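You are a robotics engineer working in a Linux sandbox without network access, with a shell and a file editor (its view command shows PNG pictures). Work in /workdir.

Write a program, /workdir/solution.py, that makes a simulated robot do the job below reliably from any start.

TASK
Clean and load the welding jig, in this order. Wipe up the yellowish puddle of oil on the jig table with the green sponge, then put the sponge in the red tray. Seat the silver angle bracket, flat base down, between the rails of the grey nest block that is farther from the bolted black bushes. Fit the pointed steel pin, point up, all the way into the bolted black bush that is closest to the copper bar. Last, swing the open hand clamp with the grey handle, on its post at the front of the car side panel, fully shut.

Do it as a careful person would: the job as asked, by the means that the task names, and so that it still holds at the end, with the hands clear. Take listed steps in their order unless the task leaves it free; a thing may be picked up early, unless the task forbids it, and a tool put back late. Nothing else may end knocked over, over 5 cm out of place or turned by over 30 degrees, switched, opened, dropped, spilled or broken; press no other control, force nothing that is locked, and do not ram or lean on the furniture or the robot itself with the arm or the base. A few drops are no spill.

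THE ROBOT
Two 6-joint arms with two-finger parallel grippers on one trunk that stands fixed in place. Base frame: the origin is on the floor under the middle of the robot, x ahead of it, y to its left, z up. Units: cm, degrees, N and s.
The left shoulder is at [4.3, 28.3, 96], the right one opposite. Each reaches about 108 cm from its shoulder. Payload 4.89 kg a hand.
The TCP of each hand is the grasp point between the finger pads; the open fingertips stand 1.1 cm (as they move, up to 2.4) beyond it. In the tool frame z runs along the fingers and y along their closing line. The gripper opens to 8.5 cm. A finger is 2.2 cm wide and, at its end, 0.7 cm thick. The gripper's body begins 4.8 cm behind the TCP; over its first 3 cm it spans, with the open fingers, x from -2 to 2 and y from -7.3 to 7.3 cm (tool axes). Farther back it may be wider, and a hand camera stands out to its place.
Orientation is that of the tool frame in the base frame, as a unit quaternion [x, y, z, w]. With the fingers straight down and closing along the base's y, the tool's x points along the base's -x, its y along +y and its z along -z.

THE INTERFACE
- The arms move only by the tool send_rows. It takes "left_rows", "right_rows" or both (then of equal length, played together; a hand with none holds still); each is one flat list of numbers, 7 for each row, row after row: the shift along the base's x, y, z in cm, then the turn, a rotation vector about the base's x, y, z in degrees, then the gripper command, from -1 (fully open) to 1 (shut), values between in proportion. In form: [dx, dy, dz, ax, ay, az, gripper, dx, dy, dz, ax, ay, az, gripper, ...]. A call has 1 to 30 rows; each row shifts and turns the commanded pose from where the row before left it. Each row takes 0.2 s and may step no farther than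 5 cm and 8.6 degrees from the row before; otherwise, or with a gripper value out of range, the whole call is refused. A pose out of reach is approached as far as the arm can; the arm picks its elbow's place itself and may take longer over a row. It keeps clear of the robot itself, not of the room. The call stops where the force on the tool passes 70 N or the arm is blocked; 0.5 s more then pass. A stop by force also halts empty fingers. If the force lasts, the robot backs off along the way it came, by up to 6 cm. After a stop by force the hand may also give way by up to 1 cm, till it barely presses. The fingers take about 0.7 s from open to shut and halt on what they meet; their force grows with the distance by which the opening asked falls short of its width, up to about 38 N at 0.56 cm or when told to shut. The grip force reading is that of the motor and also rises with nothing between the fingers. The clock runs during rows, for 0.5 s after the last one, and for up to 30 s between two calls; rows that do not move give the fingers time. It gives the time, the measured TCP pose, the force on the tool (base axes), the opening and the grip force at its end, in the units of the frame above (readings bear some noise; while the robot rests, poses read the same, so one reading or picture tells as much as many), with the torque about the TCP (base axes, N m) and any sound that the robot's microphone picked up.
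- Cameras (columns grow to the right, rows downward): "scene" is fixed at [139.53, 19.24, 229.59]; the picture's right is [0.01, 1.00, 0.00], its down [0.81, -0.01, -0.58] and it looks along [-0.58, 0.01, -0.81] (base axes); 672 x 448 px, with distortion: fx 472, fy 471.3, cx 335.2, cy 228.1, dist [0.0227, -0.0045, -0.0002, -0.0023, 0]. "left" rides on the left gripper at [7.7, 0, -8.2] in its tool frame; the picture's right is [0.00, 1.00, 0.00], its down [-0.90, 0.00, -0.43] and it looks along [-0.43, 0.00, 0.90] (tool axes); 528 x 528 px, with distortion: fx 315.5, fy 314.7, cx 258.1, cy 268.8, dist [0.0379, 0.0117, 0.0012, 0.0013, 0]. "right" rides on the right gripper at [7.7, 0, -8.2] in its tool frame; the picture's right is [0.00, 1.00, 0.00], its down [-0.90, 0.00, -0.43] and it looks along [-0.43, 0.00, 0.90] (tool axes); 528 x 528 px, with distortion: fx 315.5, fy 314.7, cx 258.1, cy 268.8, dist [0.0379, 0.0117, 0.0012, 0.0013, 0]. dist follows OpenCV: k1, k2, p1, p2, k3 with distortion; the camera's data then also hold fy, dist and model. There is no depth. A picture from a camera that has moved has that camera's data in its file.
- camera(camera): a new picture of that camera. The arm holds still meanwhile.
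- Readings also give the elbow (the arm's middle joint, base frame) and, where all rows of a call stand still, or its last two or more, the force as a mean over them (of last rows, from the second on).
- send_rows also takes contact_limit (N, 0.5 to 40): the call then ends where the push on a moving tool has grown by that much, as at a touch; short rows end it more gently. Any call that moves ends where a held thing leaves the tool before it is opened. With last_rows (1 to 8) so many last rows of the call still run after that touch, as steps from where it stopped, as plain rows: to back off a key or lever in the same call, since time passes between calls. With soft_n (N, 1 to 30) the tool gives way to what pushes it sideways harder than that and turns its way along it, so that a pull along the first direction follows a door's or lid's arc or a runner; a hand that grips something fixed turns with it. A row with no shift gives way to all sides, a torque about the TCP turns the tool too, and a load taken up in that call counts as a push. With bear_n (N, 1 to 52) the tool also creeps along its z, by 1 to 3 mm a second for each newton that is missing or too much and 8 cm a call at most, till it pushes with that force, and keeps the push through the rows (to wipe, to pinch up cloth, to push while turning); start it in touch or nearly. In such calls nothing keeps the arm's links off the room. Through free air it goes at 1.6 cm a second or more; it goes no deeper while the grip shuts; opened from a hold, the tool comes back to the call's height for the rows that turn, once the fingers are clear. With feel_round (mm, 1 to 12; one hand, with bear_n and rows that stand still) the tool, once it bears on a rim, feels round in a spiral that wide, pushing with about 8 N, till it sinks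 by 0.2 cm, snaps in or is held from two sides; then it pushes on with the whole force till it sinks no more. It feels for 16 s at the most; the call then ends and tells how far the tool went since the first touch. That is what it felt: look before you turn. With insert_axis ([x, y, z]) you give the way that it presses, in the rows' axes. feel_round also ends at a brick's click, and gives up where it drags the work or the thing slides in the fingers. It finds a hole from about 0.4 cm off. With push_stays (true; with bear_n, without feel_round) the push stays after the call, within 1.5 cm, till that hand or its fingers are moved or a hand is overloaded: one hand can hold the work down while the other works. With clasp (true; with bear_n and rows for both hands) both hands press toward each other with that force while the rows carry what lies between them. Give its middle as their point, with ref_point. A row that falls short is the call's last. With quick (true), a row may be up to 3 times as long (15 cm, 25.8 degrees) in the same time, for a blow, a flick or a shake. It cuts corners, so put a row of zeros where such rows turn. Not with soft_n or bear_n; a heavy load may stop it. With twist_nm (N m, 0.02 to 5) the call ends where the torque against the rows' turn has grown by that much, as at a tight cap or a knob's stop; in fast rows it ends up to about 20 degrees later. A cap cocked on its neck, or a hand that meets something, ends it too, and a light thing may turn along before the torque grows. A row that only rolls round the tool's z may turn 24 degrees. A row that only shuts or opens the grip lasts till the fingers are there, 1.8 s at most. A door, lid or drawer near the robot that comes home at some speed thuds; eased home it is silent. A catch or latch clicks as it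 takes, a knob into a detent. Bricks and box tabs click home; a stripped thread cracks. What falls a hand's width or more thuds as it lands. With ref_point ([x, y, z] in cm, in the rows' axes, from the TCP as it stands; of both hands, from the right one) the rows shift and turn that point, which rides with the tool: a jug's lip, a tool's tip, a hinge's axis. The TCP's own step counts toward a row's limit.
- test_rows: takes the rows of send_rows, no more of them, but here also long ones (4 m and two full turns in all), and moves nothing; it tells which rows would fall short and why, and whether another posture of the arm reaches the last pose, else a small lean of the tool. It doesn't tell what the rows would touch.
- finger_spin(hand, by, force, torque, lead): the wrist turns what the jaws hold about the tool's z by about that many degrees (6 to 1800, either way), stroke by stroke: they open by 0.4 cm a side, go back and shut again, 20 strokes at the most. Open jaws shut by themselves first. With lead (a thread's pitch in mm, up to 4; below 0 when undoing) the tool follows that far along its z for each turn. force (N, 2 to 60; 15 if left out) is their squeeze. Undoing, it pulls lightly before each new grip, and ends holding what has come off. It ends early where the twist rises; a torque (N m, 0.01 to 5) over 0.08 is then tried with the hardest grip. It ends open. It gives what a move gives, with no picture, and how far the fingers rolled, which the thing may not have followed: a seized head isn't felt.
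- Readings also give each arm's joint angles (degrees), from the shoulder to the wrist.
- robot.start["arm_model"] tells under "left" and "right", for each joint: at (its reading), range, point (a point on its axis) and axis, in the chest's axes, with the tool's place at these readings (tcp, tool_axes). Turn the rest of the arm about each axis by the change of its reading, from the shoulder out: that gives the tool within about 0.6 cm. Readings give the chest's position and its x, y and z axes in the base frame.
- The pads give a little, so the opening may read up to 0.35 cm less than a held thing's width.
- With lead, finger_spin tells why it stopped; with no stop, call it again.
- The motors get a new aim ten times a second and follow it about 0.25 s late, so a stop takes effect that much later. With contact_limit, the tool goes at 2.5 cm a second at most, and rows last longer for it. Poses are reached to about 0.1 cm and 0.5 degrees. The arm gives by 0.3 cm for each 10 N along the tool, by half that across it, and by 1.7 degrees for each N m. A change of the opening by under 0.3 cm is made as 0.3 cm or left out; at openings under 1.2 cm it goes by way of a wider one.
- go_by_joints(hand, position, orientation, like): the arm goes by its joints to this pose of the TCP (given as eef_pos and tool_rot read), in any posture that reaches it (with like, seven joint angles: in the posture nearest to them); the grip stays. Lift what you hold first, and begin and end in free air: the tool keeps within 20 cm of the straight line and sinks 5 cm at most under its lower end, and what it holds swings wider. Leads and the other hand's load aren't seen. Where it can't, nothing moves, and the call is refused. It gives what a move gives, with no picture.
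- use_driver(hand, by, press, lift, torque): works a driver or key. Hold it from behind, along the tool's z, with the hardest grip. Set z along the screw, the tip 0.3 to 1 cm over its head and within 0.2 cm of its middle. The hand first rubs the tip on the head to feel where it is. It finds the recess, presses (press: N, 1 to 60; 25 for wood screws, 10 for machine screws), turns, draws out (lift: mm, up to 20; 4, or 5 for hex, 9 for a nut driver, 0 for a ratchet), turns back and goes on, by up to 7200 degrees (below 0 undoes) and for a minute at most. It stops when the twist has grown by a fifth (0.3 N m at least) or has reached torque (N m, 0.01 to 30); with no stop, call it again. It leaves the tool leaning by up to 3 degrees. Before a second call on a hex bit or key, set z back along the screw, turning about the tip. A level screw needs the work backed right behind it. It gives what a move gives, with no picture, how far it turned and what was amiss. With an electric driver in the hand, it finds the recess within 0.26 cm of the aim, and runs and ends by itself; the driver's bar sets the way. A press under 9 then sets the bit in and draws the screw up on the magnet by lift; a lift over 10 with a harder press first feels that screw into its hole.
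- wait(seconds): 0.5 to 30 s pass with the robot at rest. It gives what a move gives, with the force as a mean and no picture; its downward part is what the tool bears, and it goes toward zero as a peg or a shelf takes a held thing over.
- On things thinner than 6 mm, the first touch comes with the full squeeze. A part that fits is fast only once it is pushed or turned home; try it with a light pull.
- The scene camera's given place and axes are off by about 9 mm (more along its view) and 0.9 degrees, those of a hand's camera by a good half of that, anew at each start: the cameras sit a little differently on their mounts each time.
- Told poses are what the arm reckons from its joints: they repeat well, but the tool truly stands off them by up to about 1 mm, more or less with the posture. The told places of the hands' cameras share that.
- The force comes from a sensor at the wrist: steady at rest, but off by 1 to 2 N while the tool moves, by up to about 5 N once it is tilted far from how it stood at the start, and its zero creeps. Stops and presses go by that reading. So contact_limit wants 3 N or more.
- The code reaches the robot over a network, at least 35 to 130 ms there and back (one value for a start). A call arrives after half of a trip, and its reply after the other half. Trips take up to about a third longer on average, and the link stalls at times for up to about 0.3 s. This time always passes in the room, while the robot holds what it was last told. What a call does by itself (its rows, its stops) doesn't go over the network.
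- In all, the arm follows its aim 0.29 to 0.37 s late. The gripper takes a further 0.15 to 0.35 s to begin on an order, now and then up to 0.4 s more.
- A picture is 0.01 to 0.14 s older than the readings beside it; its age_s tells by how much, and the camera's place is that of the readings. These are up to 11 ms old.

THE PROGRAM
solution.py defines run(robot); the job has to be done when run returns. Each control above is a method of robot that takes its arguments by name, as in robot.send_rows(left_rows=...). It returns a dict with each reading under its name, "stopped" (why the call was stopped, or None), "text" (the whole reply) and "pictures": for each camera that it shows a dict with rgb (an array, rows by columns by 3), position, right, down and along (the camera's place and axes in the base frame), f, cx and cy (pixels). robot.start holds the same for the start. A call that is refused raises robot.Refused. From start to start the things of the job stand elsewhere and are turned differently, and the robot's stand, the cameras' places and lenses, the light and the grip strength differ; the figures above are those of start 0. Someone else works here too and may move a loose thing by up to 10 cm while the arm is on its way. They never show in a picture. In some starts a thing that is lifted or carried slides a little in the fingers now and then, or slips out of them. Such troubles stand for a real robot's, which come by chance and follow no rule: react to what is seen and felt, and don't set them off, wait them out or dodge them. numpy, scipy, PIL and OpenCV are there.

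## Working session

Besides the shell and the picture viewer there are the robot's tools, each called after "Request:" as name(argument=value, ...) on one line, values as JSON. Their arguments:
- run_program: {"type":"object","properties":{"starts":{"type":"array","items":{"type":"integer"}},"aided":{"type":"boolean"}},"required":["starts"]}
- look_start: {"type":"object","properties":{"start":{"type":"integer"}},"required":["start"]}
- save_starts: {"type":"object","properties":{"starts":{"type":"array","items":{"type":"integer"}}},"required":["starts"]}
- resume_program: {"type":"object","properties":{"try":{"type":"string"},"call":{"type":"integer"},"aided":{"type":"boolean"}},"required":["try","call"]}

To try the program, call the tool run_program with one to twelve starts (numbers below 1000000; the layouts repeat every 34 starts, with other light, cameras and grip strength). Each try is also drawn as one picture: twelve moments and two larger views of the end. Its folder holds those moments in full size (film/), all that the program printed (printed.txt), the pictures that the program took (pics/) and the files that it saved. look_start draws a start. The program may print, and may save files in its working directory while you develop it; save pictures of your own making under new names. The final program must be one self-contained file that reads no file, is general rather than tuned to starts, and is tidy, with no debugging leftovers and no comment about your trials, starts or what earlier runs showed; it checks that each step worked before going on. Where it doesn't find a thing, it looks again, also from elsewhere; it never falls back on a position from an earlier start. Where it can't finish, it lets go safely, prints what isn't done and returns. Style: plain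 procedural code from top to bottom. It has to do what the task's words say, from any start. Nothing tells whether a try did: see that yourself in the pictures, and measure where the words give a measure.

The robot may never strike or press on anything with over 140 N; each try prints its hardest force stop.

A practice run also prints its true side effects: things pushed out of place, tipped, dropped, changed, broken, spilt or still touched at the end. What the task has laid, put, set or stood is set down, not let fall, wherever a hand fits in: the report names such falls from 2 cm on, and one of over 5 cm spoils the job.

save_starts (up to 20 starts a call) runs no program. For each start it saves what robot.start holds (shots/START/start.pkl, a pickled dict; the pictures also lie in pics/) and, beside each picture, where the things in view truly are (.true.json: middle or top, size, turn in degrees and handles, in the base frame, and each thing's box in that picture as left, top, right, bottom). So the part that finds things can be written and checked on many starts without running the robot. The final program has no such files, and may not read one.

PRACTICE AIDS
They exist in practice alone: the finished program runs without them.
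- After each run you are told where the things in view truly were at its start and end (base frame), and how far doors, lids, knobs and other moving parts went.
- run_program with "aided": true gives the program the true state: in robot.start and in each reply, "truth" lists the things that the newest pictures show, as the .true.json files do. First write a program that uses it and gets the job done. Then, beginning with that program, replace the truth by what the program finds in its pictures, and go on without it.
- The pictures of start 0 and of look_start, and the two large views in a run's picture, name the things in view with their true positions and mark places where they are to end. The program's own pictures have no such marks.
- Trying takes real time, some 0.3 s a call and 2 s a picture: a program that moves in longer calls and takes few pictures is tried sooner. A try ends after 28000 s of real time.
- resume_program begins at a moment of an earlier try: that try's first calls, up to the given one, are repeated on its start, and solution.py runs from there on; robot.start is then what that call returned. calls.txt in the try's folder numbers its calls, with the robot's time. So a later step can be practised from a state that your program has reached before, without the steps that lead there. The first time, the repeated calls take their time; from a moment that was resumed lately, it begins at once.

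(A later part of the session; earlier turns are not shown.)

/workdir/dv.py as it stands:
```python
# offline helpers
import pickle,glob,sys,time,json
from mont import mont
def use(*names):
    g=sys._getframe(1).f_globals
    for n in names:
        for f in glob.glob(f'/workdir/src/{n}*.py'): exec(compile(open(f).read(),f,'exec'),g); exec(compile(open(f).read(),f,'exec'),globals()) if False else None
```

```bash
cd /workdir && cat dev/droploop.py | cut -c1-240; grep -c "recognise bracket poses_askew" runs/*/out.txt | grep -v ':0' | tr '\n' ' '; du -sh runs; df -h /workdir | tail -1; head -c 1500 t21.py
```

```text
# dev only: the harness lets parts fall all along their way, to exercise the recovery code
def _drop_along(hand,goal,share):
    start=compose(state['aims'][hand],state['grasp'])
    paths=[carrying_path(state['held'],state['grasp'],start,goal,o) for o in(False,True)]
    path=max(paths,key=lambda p:min(plan(hand,p)[1],5)); travel(hand,path[0],step=2.0)
    k=max(2,int(len(path)*share+.5)); full=plan(hand,path[1:k+2])[0]; rows=rows_along(hand,full[:-4] ) if len(full)>4 else None
    if rows: send(hand,full[:-4])
    state['grips'][hand]=float(np.clip(1-2*(opening(hand)+1.2)/8.5,-1,1))
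    trace('FAULT drop',state['held'],middle_of(MODELS[state['held']],held_pose(hand)))
    send(hand,full[-4:]+[full[-1]]*2); raise Mishap('dropped')
def _run(robot):
    rng=np.random.default_rng(int(robot.start['pictures']['scene']['rgb'].astype(np.int64).sum())); begin(robot)
    first_views={name:view_of(name,picture) for name,picture in robot.start['pictures'].items()}
    hand,nest,bush,views=survey(list(first_views.values())); puddle=find_puddle(hand,views)
    state['free places']=[at_height(state['things']['sponge'][0],state['table']),puddle.mean(axis=0)]
    stow_sponge(hand); res=[]
    for name,goals,finish,where,N in(('bracket',seats_in(nest),seat_bracket,nest,NB),('pin',[(bush[0],turn(yaw*Z)) for yaw in range(0,360,30)],fit_pin,bush,NP)):
        home=state['things'][name]; n=bad=0
        try:
            while n<N and bad<6:
                try:
                    goal=take_part(hand,name,goals); n+=1; bad=0
                    if np.linalg.norm(flat(held_pose(hand)[0]-goal[0]))<7:
                        carry(hand,(home[0],goal[1]))
                    _drop_along(hand,goal,rng.uniform(.35,1))
                except Mishap as e:
                    trace('MISHAP',e); bad+=1; start_anew(hand)
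                    t=[t for t in robot.log[-1][2].get('truth',[]) if ('gusset' if name=='bracket' else 'locating') in t['name']]
            finish(hand,where); res.append(f'{name} ok {n}')
        except Trouble as e:
            res.append(f'{name} FAILED after {n}: {e}'); make_safe()
    print(res)
NB,NP=4,5
runs/017_start8/out.txt:2 runs/019_start35/out.txt:1 runs/019_start68/out.txt:2 runs/019_start96/out.txt:3 runs/021_start2070/out.txt:3 runs/025_start102/out.txt:1 runs/025_start103/out.txt:5 runs/025_start126/out.txt:5 runs/025_start134/out.txt:10 runs/036_start169/out.txt:3 runs/042_start1020/out.txt:5 runs/042_start3424/out.txt:2 runs/042_start3462/out.txt:3 runs/043_start3433/out.txt:2 runs/044_start32/out.txt:4 4.4G	runs
/dev/vda        252G  6.0G   76G   8% /
from dv import *
use('00','10','11','2','30','40','50','60','65','70','75','80','90'); exec(open('dvv.py').read())
class Fake:
    Refused=Exception
    def test_rows(s,**k): return {'text':''}
def load(s,run='008'):
    d=f'runs/{run}_start{s}'; st=pickle.load(open(d+'/state.pkl','rb')); log=pickle.load(open(d+'/log.pkl','rb'))
    state.clear(); state.update(st); state['robot']=Fake(); state['held']=None; state['blocked']=[]
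    fp=st['fixedposes']; state['fixed']=list(zip([COPPER,NEST,NEST,BUSH,BUSH],fp))
    nest,bush=fp[1],fp[3]; V=direction(st['back']); U=np.cross(V,Z); O=at_height(nest[0],st['table'])
    state['room']=[(BACK_OF_JIG,(O,turn((st['back']-90)*Z))),(CLAMP_POST,(at_height(O-28*U+11*V,117.5),turn((st['back']-90)*Z)))]
    rd={}
    for n,k,r in log[:60]:
        if n!='test_rows': rd.update(r)
    state['readings']=rd; state['aims']={h:tool_pose(h) for h in('left','right')}
    J=turn((st['back']-90)*Z)
    state['things']=dict(tray=(O-24*U-16*V,J),sponge=(O-24*U-16*V+.3*Z,J),bracket=(O+21*U-11*V,J),pin=(O+35*U-13*V,J))
    state['free places']=[O+21*U-26*V,O+U-18*V]
    return nest,bush,O,U,V,J
def goto(pose):
    path,e=plan('right',[pose]); j=follow('right',path,joint_angles('right'))[1]
    a=np.array(state['readings']['right_joint angles']); a[state['arms']['right']['moving']]=j; state['readings']['right_joint angles']=a; state['aims']['right']=pose
def desc(name,pose,stops):
    if stops is None: return 'NONE'
    g=compose(invert(pose),stops[1])
    r
```

```bash
cd /workdir && ls src && wc -l src/*.py && cat src/50_find.py
```

```text
00_head.py
10_models.py
11_things.py
20_vision.py
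21_colour.py
22_scan.py
30_arm.py
40_survey.py
50_find.py
60_handle.py
65_grips.py
70_wipe.py
75_parts.py
80_clamp.py
90_run.py
  107 src/00_head.py
   55 src/10_models.py
   79 src/11_things.py
  165 src/20_vision.py
   74 src/21_colour.py
   53 src/22_scan.py
  259 src/30_arm.py
  160 src/40_survey.py
  198 src/50_find.py
  242 src/60_handle.py
  135 src/65_grips.py
  154 src/70_wipe.py
  115 src/75_parts.py
  132 src/80_clamp.py
   61 src/90_run.py
 1989 total


# ---------------------------------------------------------------- finding the loose things

COLOURS = {"sponge": "green", "tray": "red"}
# Shares of a thing's outline that have to show: for a sighting, to go by it, and to look no further.
GOOD_FIT = {"sponge": 0.3, "tray": 0.2, "bracket": 0.38, "pin": 0.3}
SURE_FIT = {"sponge": 0.3, "tray": 0.2, "bracket": 0.45, "pin": 0.38}
PLAIN_FIT = {"sponge": 0.5, "tray": 0.5, "bracket": 0.5, "pin": 0.45}


def neighbours(*but):
    """The placed models of all that is known to be on the table, but for the named things."""
    return state["fixed"] + [(MODELS[name], pose) for name, pose in state["things"].items() if name not in but]


def middle_of(model, pose):
    return pose[0] + pose[1] @ (model["corners"].min(axis=0) + model["corners"].max(axis=0)) / 2


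def resting(model, axes, place, level):
    """The pose in which a model, turned like this, lies on a level with its middle over place."""
    origin = place - middle_of(model, (np.zeros(3), axes))
    return at_height(origin, level - (model["corners"] @ axes[2]).min()), axes


def ways_to_lie(name, fallen):
    """The turns in which a thing can rest on the table, as it should stand or fallen over."""
    if name == "pin":
        return [turn(yaw * Z) @ turn(97 * Y) for yaw in range(0, 360, 10)] if fallen else [np.eye(3)]
    if name == "sponge":
        return [] if fallen else [turn(yaw * Z) for yaw in range(0, 180, 10)]
    return [turn(yaw * Z) @ turn(-90 * fallen * X) for yaw in range(0, 360, 10)]


def free_standing(model, pose):
    """Whether a pose keeps the model out of the fixed parts."""
    inside = (model["corners"] + middle_of(model, (np.zeros(3), np.eye(3)))) / 2
    return gap_to(state["fixed"], inside @ pose[1].T + pose[0]).min() > 0


def refit(model, pose, views, freedom):
    """The best of the fits that start at and around a pose; a single fit may settle on a shadow or a glint."""
    results = []
    for shift in sorted(grid(0.35, 0.35, 0.35, 0), key=np.linalg.norm):
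        results.append(fit(model, shifted(pose, shift), views, freedom, (6, 4, 3, 2, 2), state["fixed"]))
        if results[-1][1] > 0.55:
            break
    return best_of(results)


def judge(name, pose, views):
    """The share of a placed thing's outline that shows in the views, and by how many pixels that beats chance."""
    views = [view for view in views if in_sight(view, middle_of(MODELS[name], pose))[0]]
    if not any(looks_right(name, pose, view) for view in views):
        return 0.0, -np.inf
    scores = np.array([fit(MODELS[name], pose, [view], SLIDING, (2, 2), state["fixed"])[1] for view in views])
    lengths = [outline(MODELS[name], pose, view, state["fixed"])[3].sum() for view in views]
    return np.average(scores, weights=np.add(lengths, 1)), (scores - 0.25) @ lengths / len(views)


def poses_by_colour(name, views):
    top, least, most = {"sponge": (2.5, 25, 110), "tray": (3.0, 70, 330)}[name]
    found = []
    for view in views:
        for blob in blobs(view, COLOURS[name], 300)[:2]:
            centre, yaw, length, width = lay_patch(view, blob, state["table"] + top)
            if least < length * width < most:
                guesses = [(at_height(centre, state["table"]), turn((yaw + twist) * Z))
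                           for twist in ((0,) if blob["whole"] else range(-90, 90, 10))]
                reach = 1.5 if blob["whole"] else 7
                found += search(MODELS[name], guesses, [view], grid(0.5, reach, reach, 0), 0.5, ON_TABLE, keep=3)[:1]
    return [best_of(found)[0]] if found else []


def poses_standing(name, views, around, fallen=False):
    model, found = MODELS[name], []
    tiles = grid(10, 10, 10, 0) + around if around is not None else \
        grid(10, 60, 20, 0) @ turn((state["back"] - 90) * Z).T + state["strip"][1] + 3 * direction(state["back"])
    guesses = [[] for _ in views]
    for tile in tiles:
        probes = grid(4, 4, 4, 0) + at_height(tile, state["table"] + 2)
        merits = [in_sight(view, probes).sum() - np.linalg.norm(tile - view["told"][0]) / 30 for view in views]
        if max(merits) > 0:
            guesses[np.argmax(merits)] += [resting(model, axes, tile, state["table"])
                                           for axes in ways_to_lie(name, fallen)]
    for view, poses in zip(views, guesses):
        found += search(model, poses, [view], grid(0.4, 6, 6, 0), 0.4, ON_TABLE, 8,
                        lambda pose: free_standing(model, pose) and in_sight(view, middle_of(model, pose))[0])[:4]
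    return [fit(model, pose, views, ON_TABLE, (3, 2), state["fixed"])[0] for pose, _ in found]


def poses_fallen(name, views, around):
    return poses_standing(name, views, around, fallen=True)


def poses_askew(name, views, around):
    """Poses of a thing that has come to rest on or against something else."""
    model = MODELS[name]
    tilts = [np.eye(3)] + [turn(angle * direction(toward)) for angle in (14, 30) for toward in range(0, 360, 45)]
    tiles = box((-5, 5), (-5, 5), (0,)) + around
    guesses = [resting(model, tilt @ axes, tile, state["table"] + 2) for fallen in (False, True)
               for axes in ways_to_lie(name, fallen)[::2] for tilt in tilts for tile in tiles]

    def allowed(pose):
        return free_standing(model, pose) and placed(model["corners"], pose)[:, 2].min() > state["table"] - 0.6

    found = search(model, guesses, views, grid(0.5, 5, 5, 2), 0.5, ANY_WAY, 30, allowed)
    return [fit(model, pose, views, ANY_WAY, others=state["fixed"])[0] for pose, _ in found[:6]]


def tint_at(view, points):
    return np.median(sample(tints(view), project(view, points)[None])[0], axis=0)


def looks_right(name, pose, view):
    """The sponge is green, the bracket bright, and the pin grey with a black collar."""
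    if name == "pin":
        near_side = unit(flat(placed(camera_pose(view)[0], invert(pose))))
        around = np.array([turn(angle * Z) @ near_side for angle in range(-60, 61, 20)])
        collar = tint_at(view, placed(1.25 * around + 3.45 * Z, pose))[2]
        red, blue, bright = tint_at(view, placed(0.7 * around + np.linspace(5 * Z, 6.5 * Z, 7), pose))
        return abs(red) < 0.3 and abs(blue) < 0.3 and -1.2 < bright < -0.1 and collar < min(bright - 0.3, -0.9)
    inside = placed(grid(1, 3, 2, 0) + 0.25 * Z, pose)
    if name in COLOURS:
        return name == "tray" or sample(colour_mask(view, "green"), project(view, inside)[None]).mean() > 0.5
    red, blue, bright = tint_at(view, inside)
    return abs(red) < 0.3 and abs(blue) < 0.2 and bright > -0.9


def recognise(name, views, around=None, not_at=()):
    """The pose of a thing that lies anywhere on the table, or in any way near a place; None if it is not seen."""
    ways = [(1.0, poses_by_colour)] if name in COLOURS else [(1.0, poses_standing), (0.8, poses_fallen)]
    best, most, plain = None, 0.0, False
    for liking, find in ways + [(0.7, poses_askew)] * (around is not None):
        if plain and (around is None or find is poses_askew):
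            break
        for pose in find(name, views) if find is poses_by_colour else find(name, views, around):
            if any(np.linalg.norm(middle_of(MODELS[name], pose) - place) < 3 for place in not_at):
                continue
            score, evidence = judge(name, pose, views)
            if score > GOOD_FIT[name] and liking * evidence > most:
                best, most, plain = pose, liking * evidence, score > PLAIN_FIT[name]
                trace("recognise", name, find.__name__, round(most), score, middle_of(MODELS[name], pose), round(angle_between(pose[1][:, 2], Z)))
    return best


def look_closely(hand, name, guess, yaw):
    """The pose of a thing that is expected near guess, or None; where it is not plain, from two sides."""
    model, middle = MODELS[name], middle_of(MODELS[name], guess)
    distance, lean, ahead = {"tray": (36, 10, -24), "pin": (24, 20, -12)}.get(name, (27, 0, -14))
    views = [look_at(hand, middle, distance, yaw, lean, ahead)]
    if name == "tray":
        return recognise(name, views)
    pose = refit(model, guess, views, ON_TABLE)[0]
    trace("locate", name, pose[0], judge(name, pose, views)[0])
    if guess[1][2, 2] > 0.999 and judge(name, pose, views)[0] > PLAIN_FIT[name]:
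        return pose
    views.append(look_at(hand, middle, 30, yaw - 60, 20))
    pose = recognise(name, views, middle)
    pose = pose and refit(model, pose, views, ON_TABLE)[0]
    return pose if pose and judge(name, pose, views)[0] > SURE_FIT[name] else None


def guesses_at(hand, name):
    """Where to look for a thing: where it was last seen, where a look over the table shows it, by each fixed part."""
    back, tried = state["back"], []
    if name in state["things"]:
        yield state["things"][name]
    for twist in (0, 20, -20):
        views = [look_at(hand, place + 3 * direction(back), 44, back + twist, 0, -20) for place in state["strip"]]
        guess = recognise(name, views, not_at=tried)
        if guess:
            tried.append(middle_of(MODELS[name], guess))
            yield guess
    for _, (place, axes) in state["fixed"]:
        yield at_height(place, state["table"]) - 3 * direction(back), axes


def locate(hand, name):
    """Where a loose thing is now."""
    for guess, twist in zip(guesses_at(hand, name), itertools.cycle((0, 35, 70))):
        pose = look_closely(hand, name, guess, state["back"] + twist)
        if pose:
            state["things"][name] = pose
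            return pose
    raise Trouble(f"the {name} was not found")


def confirm(hand, name, freedom):
    """Look from where the hand is whether a thing lies as last seen; returns its exact pose."""
    before = state["things"][name]
    pose, score = refit(MODELS[name], before, [look(hand)], freedom)
    trace("still", name, pose[0] - before[0], round(score, 2))
    if score < 0.7 * GOOD_FIT[name] or np.linalg.norm(pose[0] - before[0]) > 0.8:
        raise Mishap(f"the {name} has been moved")
    state["things"][name] = pose
    return pose
```

```bash
cd /workdir && cat t85.py && cat t84.py && cat ed.py && cat mk.sh && cat final.py
```

```text
from t84 import *
d='runs/048_start20429'; nest,bush=setup(d); P=lambda k:picview(f'{d}/pics/{k}_right.png')
V=[P('123'),P('127')]; mid=on_level(V[0],np.array([258,269-79.]),state['table']+1.8)[0]; print('around',mid)
t=time.time(); r=recognise('bracket',V,mid); print(r and (middle_of(BRACKET,r),heading(r[1][:,0]),angle_between(r[1][:,2],Z)),time.time()-t)
if r:
    q=refit(BRACKET,r,V,ON_TABLE); print(q[1],judge('bracket',q[0],V))
for p in poses_askew('bracket',V,mid): print(middle_of(BRACKET,p),round(heading(p[1][:,0])),round(angle_between(p[1][:,2],Z)),judge('bracket',p,V))
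c=np.array([68,25.3,77.4]); R=turn(31*direction(134+90))@turn(31*Z); T,sc=fit(BRACKET,(c-R@[0,0,1.8],R),V,ANY_WAY,(8,6,4,3,2,2),state['fixed']); print('true',middle_of(BRACKET,T),sc,angle_between(T[1][:,2],Z),placed(BRACKET['corners'],T)[:,2].min(),scan(BRACKET,T,V,np.zeros((1,3)),.5))
tilts = [np.eye(3)] + [turn(angle * direction(toward)) for angle in (14, 30) for toward in range(0, 360, 45)]
tiles = box((-5, 5), (-5, 5), (0,)) + mid; sh=grid(0.5, 5, 5, 2)
G=[resting(BRACKET, tilt @ axes, tile, state["table"] + 2) for fallen in (False, True) for axes in ways_to_lie('bracket', fallen)[::2] for tilt in tilts for tile in tiles]
H=[]
for g in G:
    s=scan(BRACKET,g,V,sh,.5); p=shifted(g,sh[s.argmax()]); H.append((s.max(),np.linalg.norm(turn_vector(g[1]@T[1].T)),np.linalg.norm(middle_of(BRACKET,p)-middle_of(BRACKET,T)),free_standing(BRACKET,p),*middle_of(BRACKET,p)))
H=np.array(H); H=H[np.argsort(-H[:,0])]; print(H[:12]); F=H[H[:,3]>0]; k=np.flatnonzero((F[:,1]<25)&(F[:,2]<1.5)); print(k,F[k][:5]); print(H[H[:,1]<16])
from t80 import *
use('50')
def setup(d,n=8):
    """state from the survey pictures of a clean run"""
    fs=sorted(glob.glob(d+'/pics/*right.png'))[1:]; state['mounts']['right']=np.zeros(6); state['table']=71
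    W=[picview(f) for f in fs[:11]]; high=list(itertools.takewhile(lambda w:w['told'][0][2]>104,W)); close=W[len(high):len(high)+5]
    dots=find_nests(high); dots,c,e=calibrate('right',high+close,dots); state['back']=away_from_robot(*dots)
    nests=[fit_nest(q,close)[0] for q in dots]; mid=dots.mean(0); cop=find_copper(W); B=find_bushes(W,mid)
    B.sort(key=lambda b:np.linalg.norm(b[0]-cop[0])); nests.sort(key=lambda n:-np.linalg.norm(n[0]-B[0][0]))
    state['fixed']=[(COPPER,cop)]+[(NEST,n) for n in nests]+[(BUSH,b) for b in B]; al=unit(nests[1][0]-nests[0][0])
    state['strip']=[at_height(mid-20*direction(state['back'])+s*al,state['table']) for s in(-32,0,28)]; state['things']={}
    return nests[0],B[0]
def trace(*w): print('   ',*[np.round(x,2) if isinstance(x,float) else x for x in w])
if __name__=='__main__':
    d='runs/048_start20429'; nest,bush=setup(d); P=lambda k:picview(f'{d}/pics/{k}_right.png'); print(nest[0],state['table'])
    g=(at_height(nest[0],state['table'])-3*direction(state['back']),nest[1]); v=P('175')
    pose,sc=refit(BRACKET,g,[v],ON_TABLE); print('false?',pose[0],sc,judge('bracket',pose,[v]),free_standing(BRACKET,pose))
    V=[P('123'),P('127')]; mid=on_level(V[0],np.array([264,264+66.]),state['table']+1.8)[0]; print('around',mid)
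    t=time.time(); r=recognise('bracket',V,mid); print(r and (middle_of(BRACKET,r),heading(r[1][:,0]),angle_between(r[1][:,2],Z)),time.time()-t)
    W=V+[P('117'),P('120')]; c=np.array([68,25.3,77.4]); best=[]
    for toward in range(0,360,45):
        for ang in (0,12,25):
            R=turn(ang*direction(toward))@turn(31*Z); best.append(fit(BRACKET,(c-R@[0,0,1.8],R),W,ANY_WAY,(8,6,4,3,2,2),state['fixed']))
    T,sc=best_of(best); print('true fit',middle_of(BRACKET,T),heading(T[1][:,0]),angle_between(T[1][:,2],Z),heading(T[1][:,2]),sc,judge('bracket',T,V),free_standing(BRACKET,T))
    mont([show(w,[(BRACKET,T)],c,90,400) for w in W]+[show(v,[(BRACKET,pose)],c,90,400)],5,'v/a.png',1)
def sub(p,a,b):
    p='src/'+p if '/' not in p else p
    import glob; p=glob.glob(p+'*')[0]; s=open(p).read(); assert s.count(a)==1,(p,a,s.count(a)); open(p,'w').write(s.replace(a,b))
def part(p,a,b=None):
    import glob; s=open(glob.glob('src/'+p+'*')[0]).read(); i=s.index(a); return s[i:s.index(b,i) if b else None]
#!/bin/bash
cd /workdir; if [ "$1" = final ]; then cat src/*.py > solution.py; else cat src/*.py dev/rec.py $1 > solution.py; fi; python3 -m py_compile solution.py
# build the deliverable: concatenated sources without the trace calls; report unused names
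import glob,re,ast,sys,collections
s=''.join(open(f).read() for f in sorted(glob.glob('src/*.py')))
s=s.replace('def trace(*words):\n    pass\n\n\n','')
s='\n'.join(l for l in s.split('\n') if not re.match(r'\s*trace\(',l))
assert 'trace' not in s
tree=ast.parse(s); open(sys.argv[1] if len(sys.argv)>1 else 'solution.py','w').write(s)
loads=collections.Counter(n.id for n in ast.walk(tree) if isinstance(n,ast.Name) and isinstance(n.ctx,ast.Load))
import builtins
top=set(dir(builtins))
for n in tree.body:
    names=[n.name] if isinstance(n,(ast.FunctionDef,ast.ClassDef)) else [a.asname or a.name for a in n.names] if isinstance(n,(ast.Import,ast.ImportFrom)) else [m.id for m in ast.walk(n) if isinstance(m,ast.Name) and isinstance(m.ctx,ast.Store)]
    top|=set(names)
    for x in names:
        if not loads[x] and x!='run': print('unused global',x)
for f in tree.body:
    if isinstance(f,ast.FunctionDef):
        st={m.id for m in ast.walk(f) if isinstance(m,ast.Name) and isinstance(m.ctx,ast.Store)}|{m.arg for m in ast.walk(f) if isinstance(m,ast.arg)}|{m.name for m in ast.walk(f) if isinstance(m,(ast.FunctionDef,ast.ExceptHandler)) and m is not f and m.name}
        ld={m.id for m in ast.walk(f) if isinstance(m,ast.Name) and isinstance(m.ctx,ast.Load)}
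        if st-ld-{'_'}: print('unused in',f.name,st-ld-{'_'})
        if ld-st-top: print('UNDEFINED in',f.name,ld-st-top)
print('lines',s.count('\n'),'long',[(i+1,len(l)) for i,l in enumerate(s.split('\n')) if len(l)>120])
```

```bash
cd /workdir && cat src/20_vision.py src/22_scan.py
```

```text
# ---------------------------------------------------------------- cameras

SLOPE_UNIT = np.float32(1 / 128)  # The maps of a picture are kept as small integers, to spare memory.


def make_view(name, picture):
    """A picture with its camera's data and the maps that the edge search needs."""
    left, _, right = np.linalg.svd(np.array([picture["right"], picture["down"], picture["along"]]).T)
    rgb = np.asarray(picture["rgb"], np.uint8)
    smooth = cv2.GaussianBlur(np.sqrt(rgb + np.float32(12)) * 24, (0, 0), 0.8)
    slopes = [np.int16(np.round(cv2.Sobel(smooth, cv2.CV_32F, *order, ksize=1) / 2 / SLOPE_UNIT))
              for order in ((1, 0), (0, 1))]
    return dict(name=name, rgb=rgb, slopes=slopes, told=(np.array(picture["position"], float), left @ right),
                focal=np.array([picture["f"], picture.get("fy", picture["f"])]),
                centre=np.array([picture["cx"], picture["cy"]]),
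                dist=np.array(picture.get("dist", np.zeros(5)), float),
                clear=np.ones(rgb.shape[:2], np.uint8))


def camera_pose(view, mount=None):
    """The told pose of the camera, corrected by the measured error of its mount."""
    mount = state["mounts"][view["name"]] if mount is None else mount
    return compose(view["told"], (mount[:3], turn(mount[3:])))


def project(view, points, mount=None):
    eye, axes = camera_pose(view, mount)
    local = (np.asarray(points) - eye) @ axes
    depth = np.maximum(local[..., 2], 0.1)
    x, y = np.clip(local[..., 0] / depth, -3, 3), np.clip(local[..., 1] / depth, -3, 3)
    k1, k2, p1, p2, k3 = view["dist"]
    r2 = np.minimum(x * x + y * y, 2.5)
    radial = 1 + r2 * (k1 + r2 * (k2 + r2 * k3))
    return np.stack([x * radial + 2 * p1 * x * y + p2 * (r2 + 2 * x * x),
                     y * radial + p1 * (r2 + 2 * y * y) + 2 * p2 * x * y], axis=-1) * view["focal"] + view["centre"]


def rays(view, pixels):
    eye, axes = camera_pose(view)
    ideal = (np.reshape(pixels, (-1, 1, 2)) - view["centre"]) / view["focal"]
    ideal = cv2.undistortPoints(ideal, np.eye(3), view["dist"]).reshape(-1, 2)
    along = np.c_[ideal, np.ones(len(ideal))] @ axes.T
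    return eye, along / np.linalg.norm(along, axis=1, keepdims=True)


def on_level(view, pixels, height):
    eye, along = rays(view, pixels)
    return eye + along * (height - eye[2]) / np.minimum(along[:, 2:], -1e-3)


def sample(image, pixels):
    """Image values at an array (rows by columns by 2) of pixel places; zero outside."""
    return cv2.remap(image, pixels.astype(np.float32), None, cv2.INTER_LINEAR)


def in_sight(view, points):
    pixels = project(view, np.atleast_2d(points))
    return sample(view["clear"], pixels[None])[0] > 0


def cover(view, corners, margin=5):
    """Mark the part of a picture that a convex solid hides."""
    outline = cv2.convexHull(project(view, corners).round().astype(np.int32))
    cv2.fillConvexPoly(view["clear"], outline, 0)
    cv2.polylines(view["clear"], [outline], True, 0, margin)


def cover_gripper(view, tool, opening):
    half, tip = opening / 2, fingertip_reach(opening)
    solids = [box((-2, 2), (-3.8, 3.8), (-7.5, -4.8))]
    for side in (-1, 1):
        solids.append(box((-1.1, 1.1), (side * half, side * (half + 0.75)), (tip - 3.8, tip)))
        solids.append(box((-1.4, 1.4), (side * (half + 0.3), side * (half + 1.5)), (tip - 5.5, tip - 2.2)))
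        solids.append(np.vstack([box((-1.9, 1.9), (side * half, side * (half + 2.8)), (tip - 4.6, tip - 5.5)),
                                 box((-1.9, 1.9), (side * 0.9, side * 6.5), (-8.0,))]))
    for corners in solids:
        cover(view, corners @ tool[1].T + tool[0])
    view["clear"][:3] = view["clear"][-3:] = view["clear"][:, :3] = view["clear"][:, -3:] = 0


# ---------------------------------------------------------------- fitting models to edges

def outline(model, pose, view, others=()):
    """Visible edge samples of a placed model: model points, pixels, image normals and weights."""
    eye = camera_pose(view)[0]
    index = visible_edges(model, (eye - pose[0]) @ pose[1])
    world = model["points"][index] @ pose[1].T + pose[0]
    keep = np.ones(len(index), bool) if view["clear"] is None or not len(index) else in_sight(view, world)
    for other, (place, axes) in others:
        keep &= ~hidden(other, (world - place) @ axes, (eye - place) @ axes)
    index, world = index[keep], world[keep]
    pixels = project(view, world)
    along = (project(view, world + 0.05 * model["tangents"][index] @ pose[1].T) - pixels) / 0.05
    scale = np.linalg.norm(along, axis=1) + 1e-9
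    normals = np.c_[-along[:, 1], along[:, 0]] / scale[:, None]
    return model["points"][index], pixels, normals, scale * model["lengths"][index]


def edge_strength(view, pixels, normals):
    """Contrast across the normals, less the contrast along them, at pixels (samples by steps by 2)."""
    tangents = np.c_[normals[:, 1], -normals[:, 0]]
    along_x, along_y = [sum(SLOPE_UNIT * sample(slope, pixels + shift * tangents[:, None])
                            for shift in (-1.3, 0, 1.3)) / 3 for slope in view["slopes"]]
    across = along_x * normals[:, None, :1] + along_y * normals[:, None, 1:]
    along = along_x * tangents[:, None, :1] + along_y * tangents[:, None, 1:]
    return np.sqrt(np.mean(across ** 2, axis=2)), np.sqrt(np.mean(along ** 2, axis=2))


def match_edges(view, pixels, normals, reach):
    """Distance along each normal to the likeliest edge in the picture, and how clear that edge is (0 to 1)."""
    steps = np.arange(-reach - 1, reach + 1.01, 0.5)
    across, along = edge_strength(view, pixels[:, None] + steps[:, None] * normals[:, None], normals)
    clarity = np.clip((across - 1.5 * along - 0.5) / (across + 3), 0, 1)
    peaks = (across[:, 1:-1] >= across[:, :-2]) & (across[:, 1:-1] > across[:, 2:])
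    merit = peaks * clarity[:, 1:-1] * np.exp(-0.5 * (steps[1:-1] / (0.7 * reach)) ** 2)
    rows, best = np.arange(len(pixels)), merit.argmax(axis=1) + 1
    before, peak, after = across[rows, best - 1], across[rows, best], across[rows, best + 1]
    fine = np.clip(0.5 * (after - before) / np.maximum(2 * peak - before - after, 1e-6), -0.5, 0.5)
    return steps[best] + 0.5 * fine, clarity[rows, best] * (merit.max(axis=1) > 0)


def fit(model, pose, views, freedom, reaches=(6, 4, 3, 2, 2), others=()):
    """Refine a pose on the edges in the views; returns it with the share of its outline that was found.

    Each row of freedom is a way in which the pose may change (shift and turn, base axes).
    """
    freedom = np.array(freedom, float)
    score = 0.0
    for reach in reaches:
        slopes, gaps, weights, lengths = [], [], [], []
        for view in views:
            points, pixels, normals, length = outline(model, pose, view, others)
            if len(points) < 5:
                continue
            gap, clarity = match_edges(view, pixels, normals, reach)
            arms = points @ pose[1].T
            moves = [way[:3] + np.cross(np.radians(way[3:]), arms) for way in freedom]
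            slopes.append(np.array([np.sum((project(view, pose[0] + arms + 0.01 * move) - pixels) * normals, axis=1)
                                    for move in moves]).T / 0.01)
            gaps.append(gap), weights.append(clarity), lengths.append(length)
        if not gaps:
            return pose, 0.0
        slopes, gaps, weights, lengths = map(np.concatenate, (slopes, gaps, weights, lengths))
        step = np.zeros(len(freedom))
        for _ in range(6):
            trust = weights * lengths / (1 + ((gaps - slopes @ step) / (0.3 * reach)) ** 2)
            step = np.linalg.solve(slopes.T @ (slopes * trust[:, None]) + 2 * np.eye(len(step)),
                                   slopes.T @ (trust * gaps))
        change = step @ freedom
        pose = pose[0] + change[:3], turn(change[3:]) @ pose[1]
        found = np.minimum(2 * weights, 1) * np.exp(-0.5 * (gaps - slopes @ step) ** 2)
        score = found @ lengths / (lengths.sum() + 30)
    return pose, score


def best_of(results):
    return max(results, key=lambda result: result[1])


SLIDING = np.eye(6)[[0, 1]]
SHIFTING = np.eye(6)[[0, 1, 2]]
ON_TABLE = np.eye(6)[[0, 1, 5]]
LEVEL = np.eye(6)[[0, 1, 2, 5]]
ANY_WAY = np.eye(6)


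# ---------------------------------------------------------------- searching for a model

def edge_maps(view, slack):
    """For 8 edge directions: how well, in per cent, an edge within slack pixels of each pixel fits that direction."""
    if ("edges", slack) not in view:
        along_x, along_y = [SLOPE_UNIT * slope for slope in view["slopes"]]
        maps = np.zeros((8, *view["clear"].shape), np.float32)
        for k, (cos, sin, _) in enumerate(np.float32([direction(22.5 * k) for k in range(8)])):
            across = np.sqrt(np.mean((along_x * cos + along_y * sin) ** 2, axis=2))
            along = np.sqrt(np.mean((along_y * cos - along_x * sin) ** 2, axis=2))
            clarity = cv2.blur(np.clip((across - 1.2 * along - 0.8) / (across + 2), 0, 1), (3, 3))
            maps[k] = 100 * cv2.dilate(clarity, cv2.getStructuringElement(cv2.MORPH_ELLIPSE, (2 * slack + 1,) * 2))
        maps -= 0.7 * maps.mean(axis=0)
        view["edges", slack] = np.int8(maps.round(out=maps)) * (view["clear"] > 0)
    return view["edges", slack]


def scan(model, pose, views, shifts, step):
    """How well the model's outline lies on edges for each of the shifts (a grid of this step) from pose."""
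    total = np.zeros(len(shifts), np.float32)
    for view in views:
        points, _, normals, lengths = outline(model, pose, dict(view, clear=None))
        if len(points) < 5:
            continue
        chosen = np.searchsorted(np.cumsum(lengths), (np.arange(70) + 0.5) / 70 * lengths.sum())
        world = points[chosen] @ pose[1].T + pose[0]
        pixels = project(view, world)
        rates = np.stack([project(view, world + axis) - project(view, world - axis) for axis in np.eye(3)], axis=1) / 2
        slack = int(np.clip(0.6 * step * view["focal"][0] / np.linalg.norm(pose[0] - view["told"][0]), 1, 6))
        maps = edge_maps(view, slack)
        bins = np.round(np.arctan2(normals[chosen, 1], normals[chosen, 0]) * 8 / np.pi).astype(int) % 8
        places = (pixels[:, None] + shifts @ rates + 0.5).astype(np.int32)
        total += maps[bins[:, None], np.clip(places[..., 1], 0, maps.shape[1] - 1),
                      np.clip(places[..., 0], 0, maps.shape[2] - 1)].mean(axis=0)
    return total / len(views)


def grid(step, *halves):
    return np.array(list(itertools.product(*[np.arange(-int(half / step), int(half / step) + 1) * step
                                             for half in halves])), float)


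def search(model, guesses, views, shifts, step, freedom, keep=6, allowed=lambda pose: True):
    """Scan round each guessed pose and refine the best hits; returns (pose, score) pairs, best first."""
    hits = []
    for guess in guesses:
        scores = scan(model, guess, views, shifts, step)
        hits.append((scores.max(), shifted(guess, shifts[scores.argmax()])))
    hits = [pose for _, pose in sorted(hits, key=lambda hit: -hit[0]) if allowed(pose)][:keep]
    results = [fit(model, pose, views, freedom) for pose in hits]
    return sorted([result for result in results if allowed(result[0])], key=lambda result: -result[1])
```

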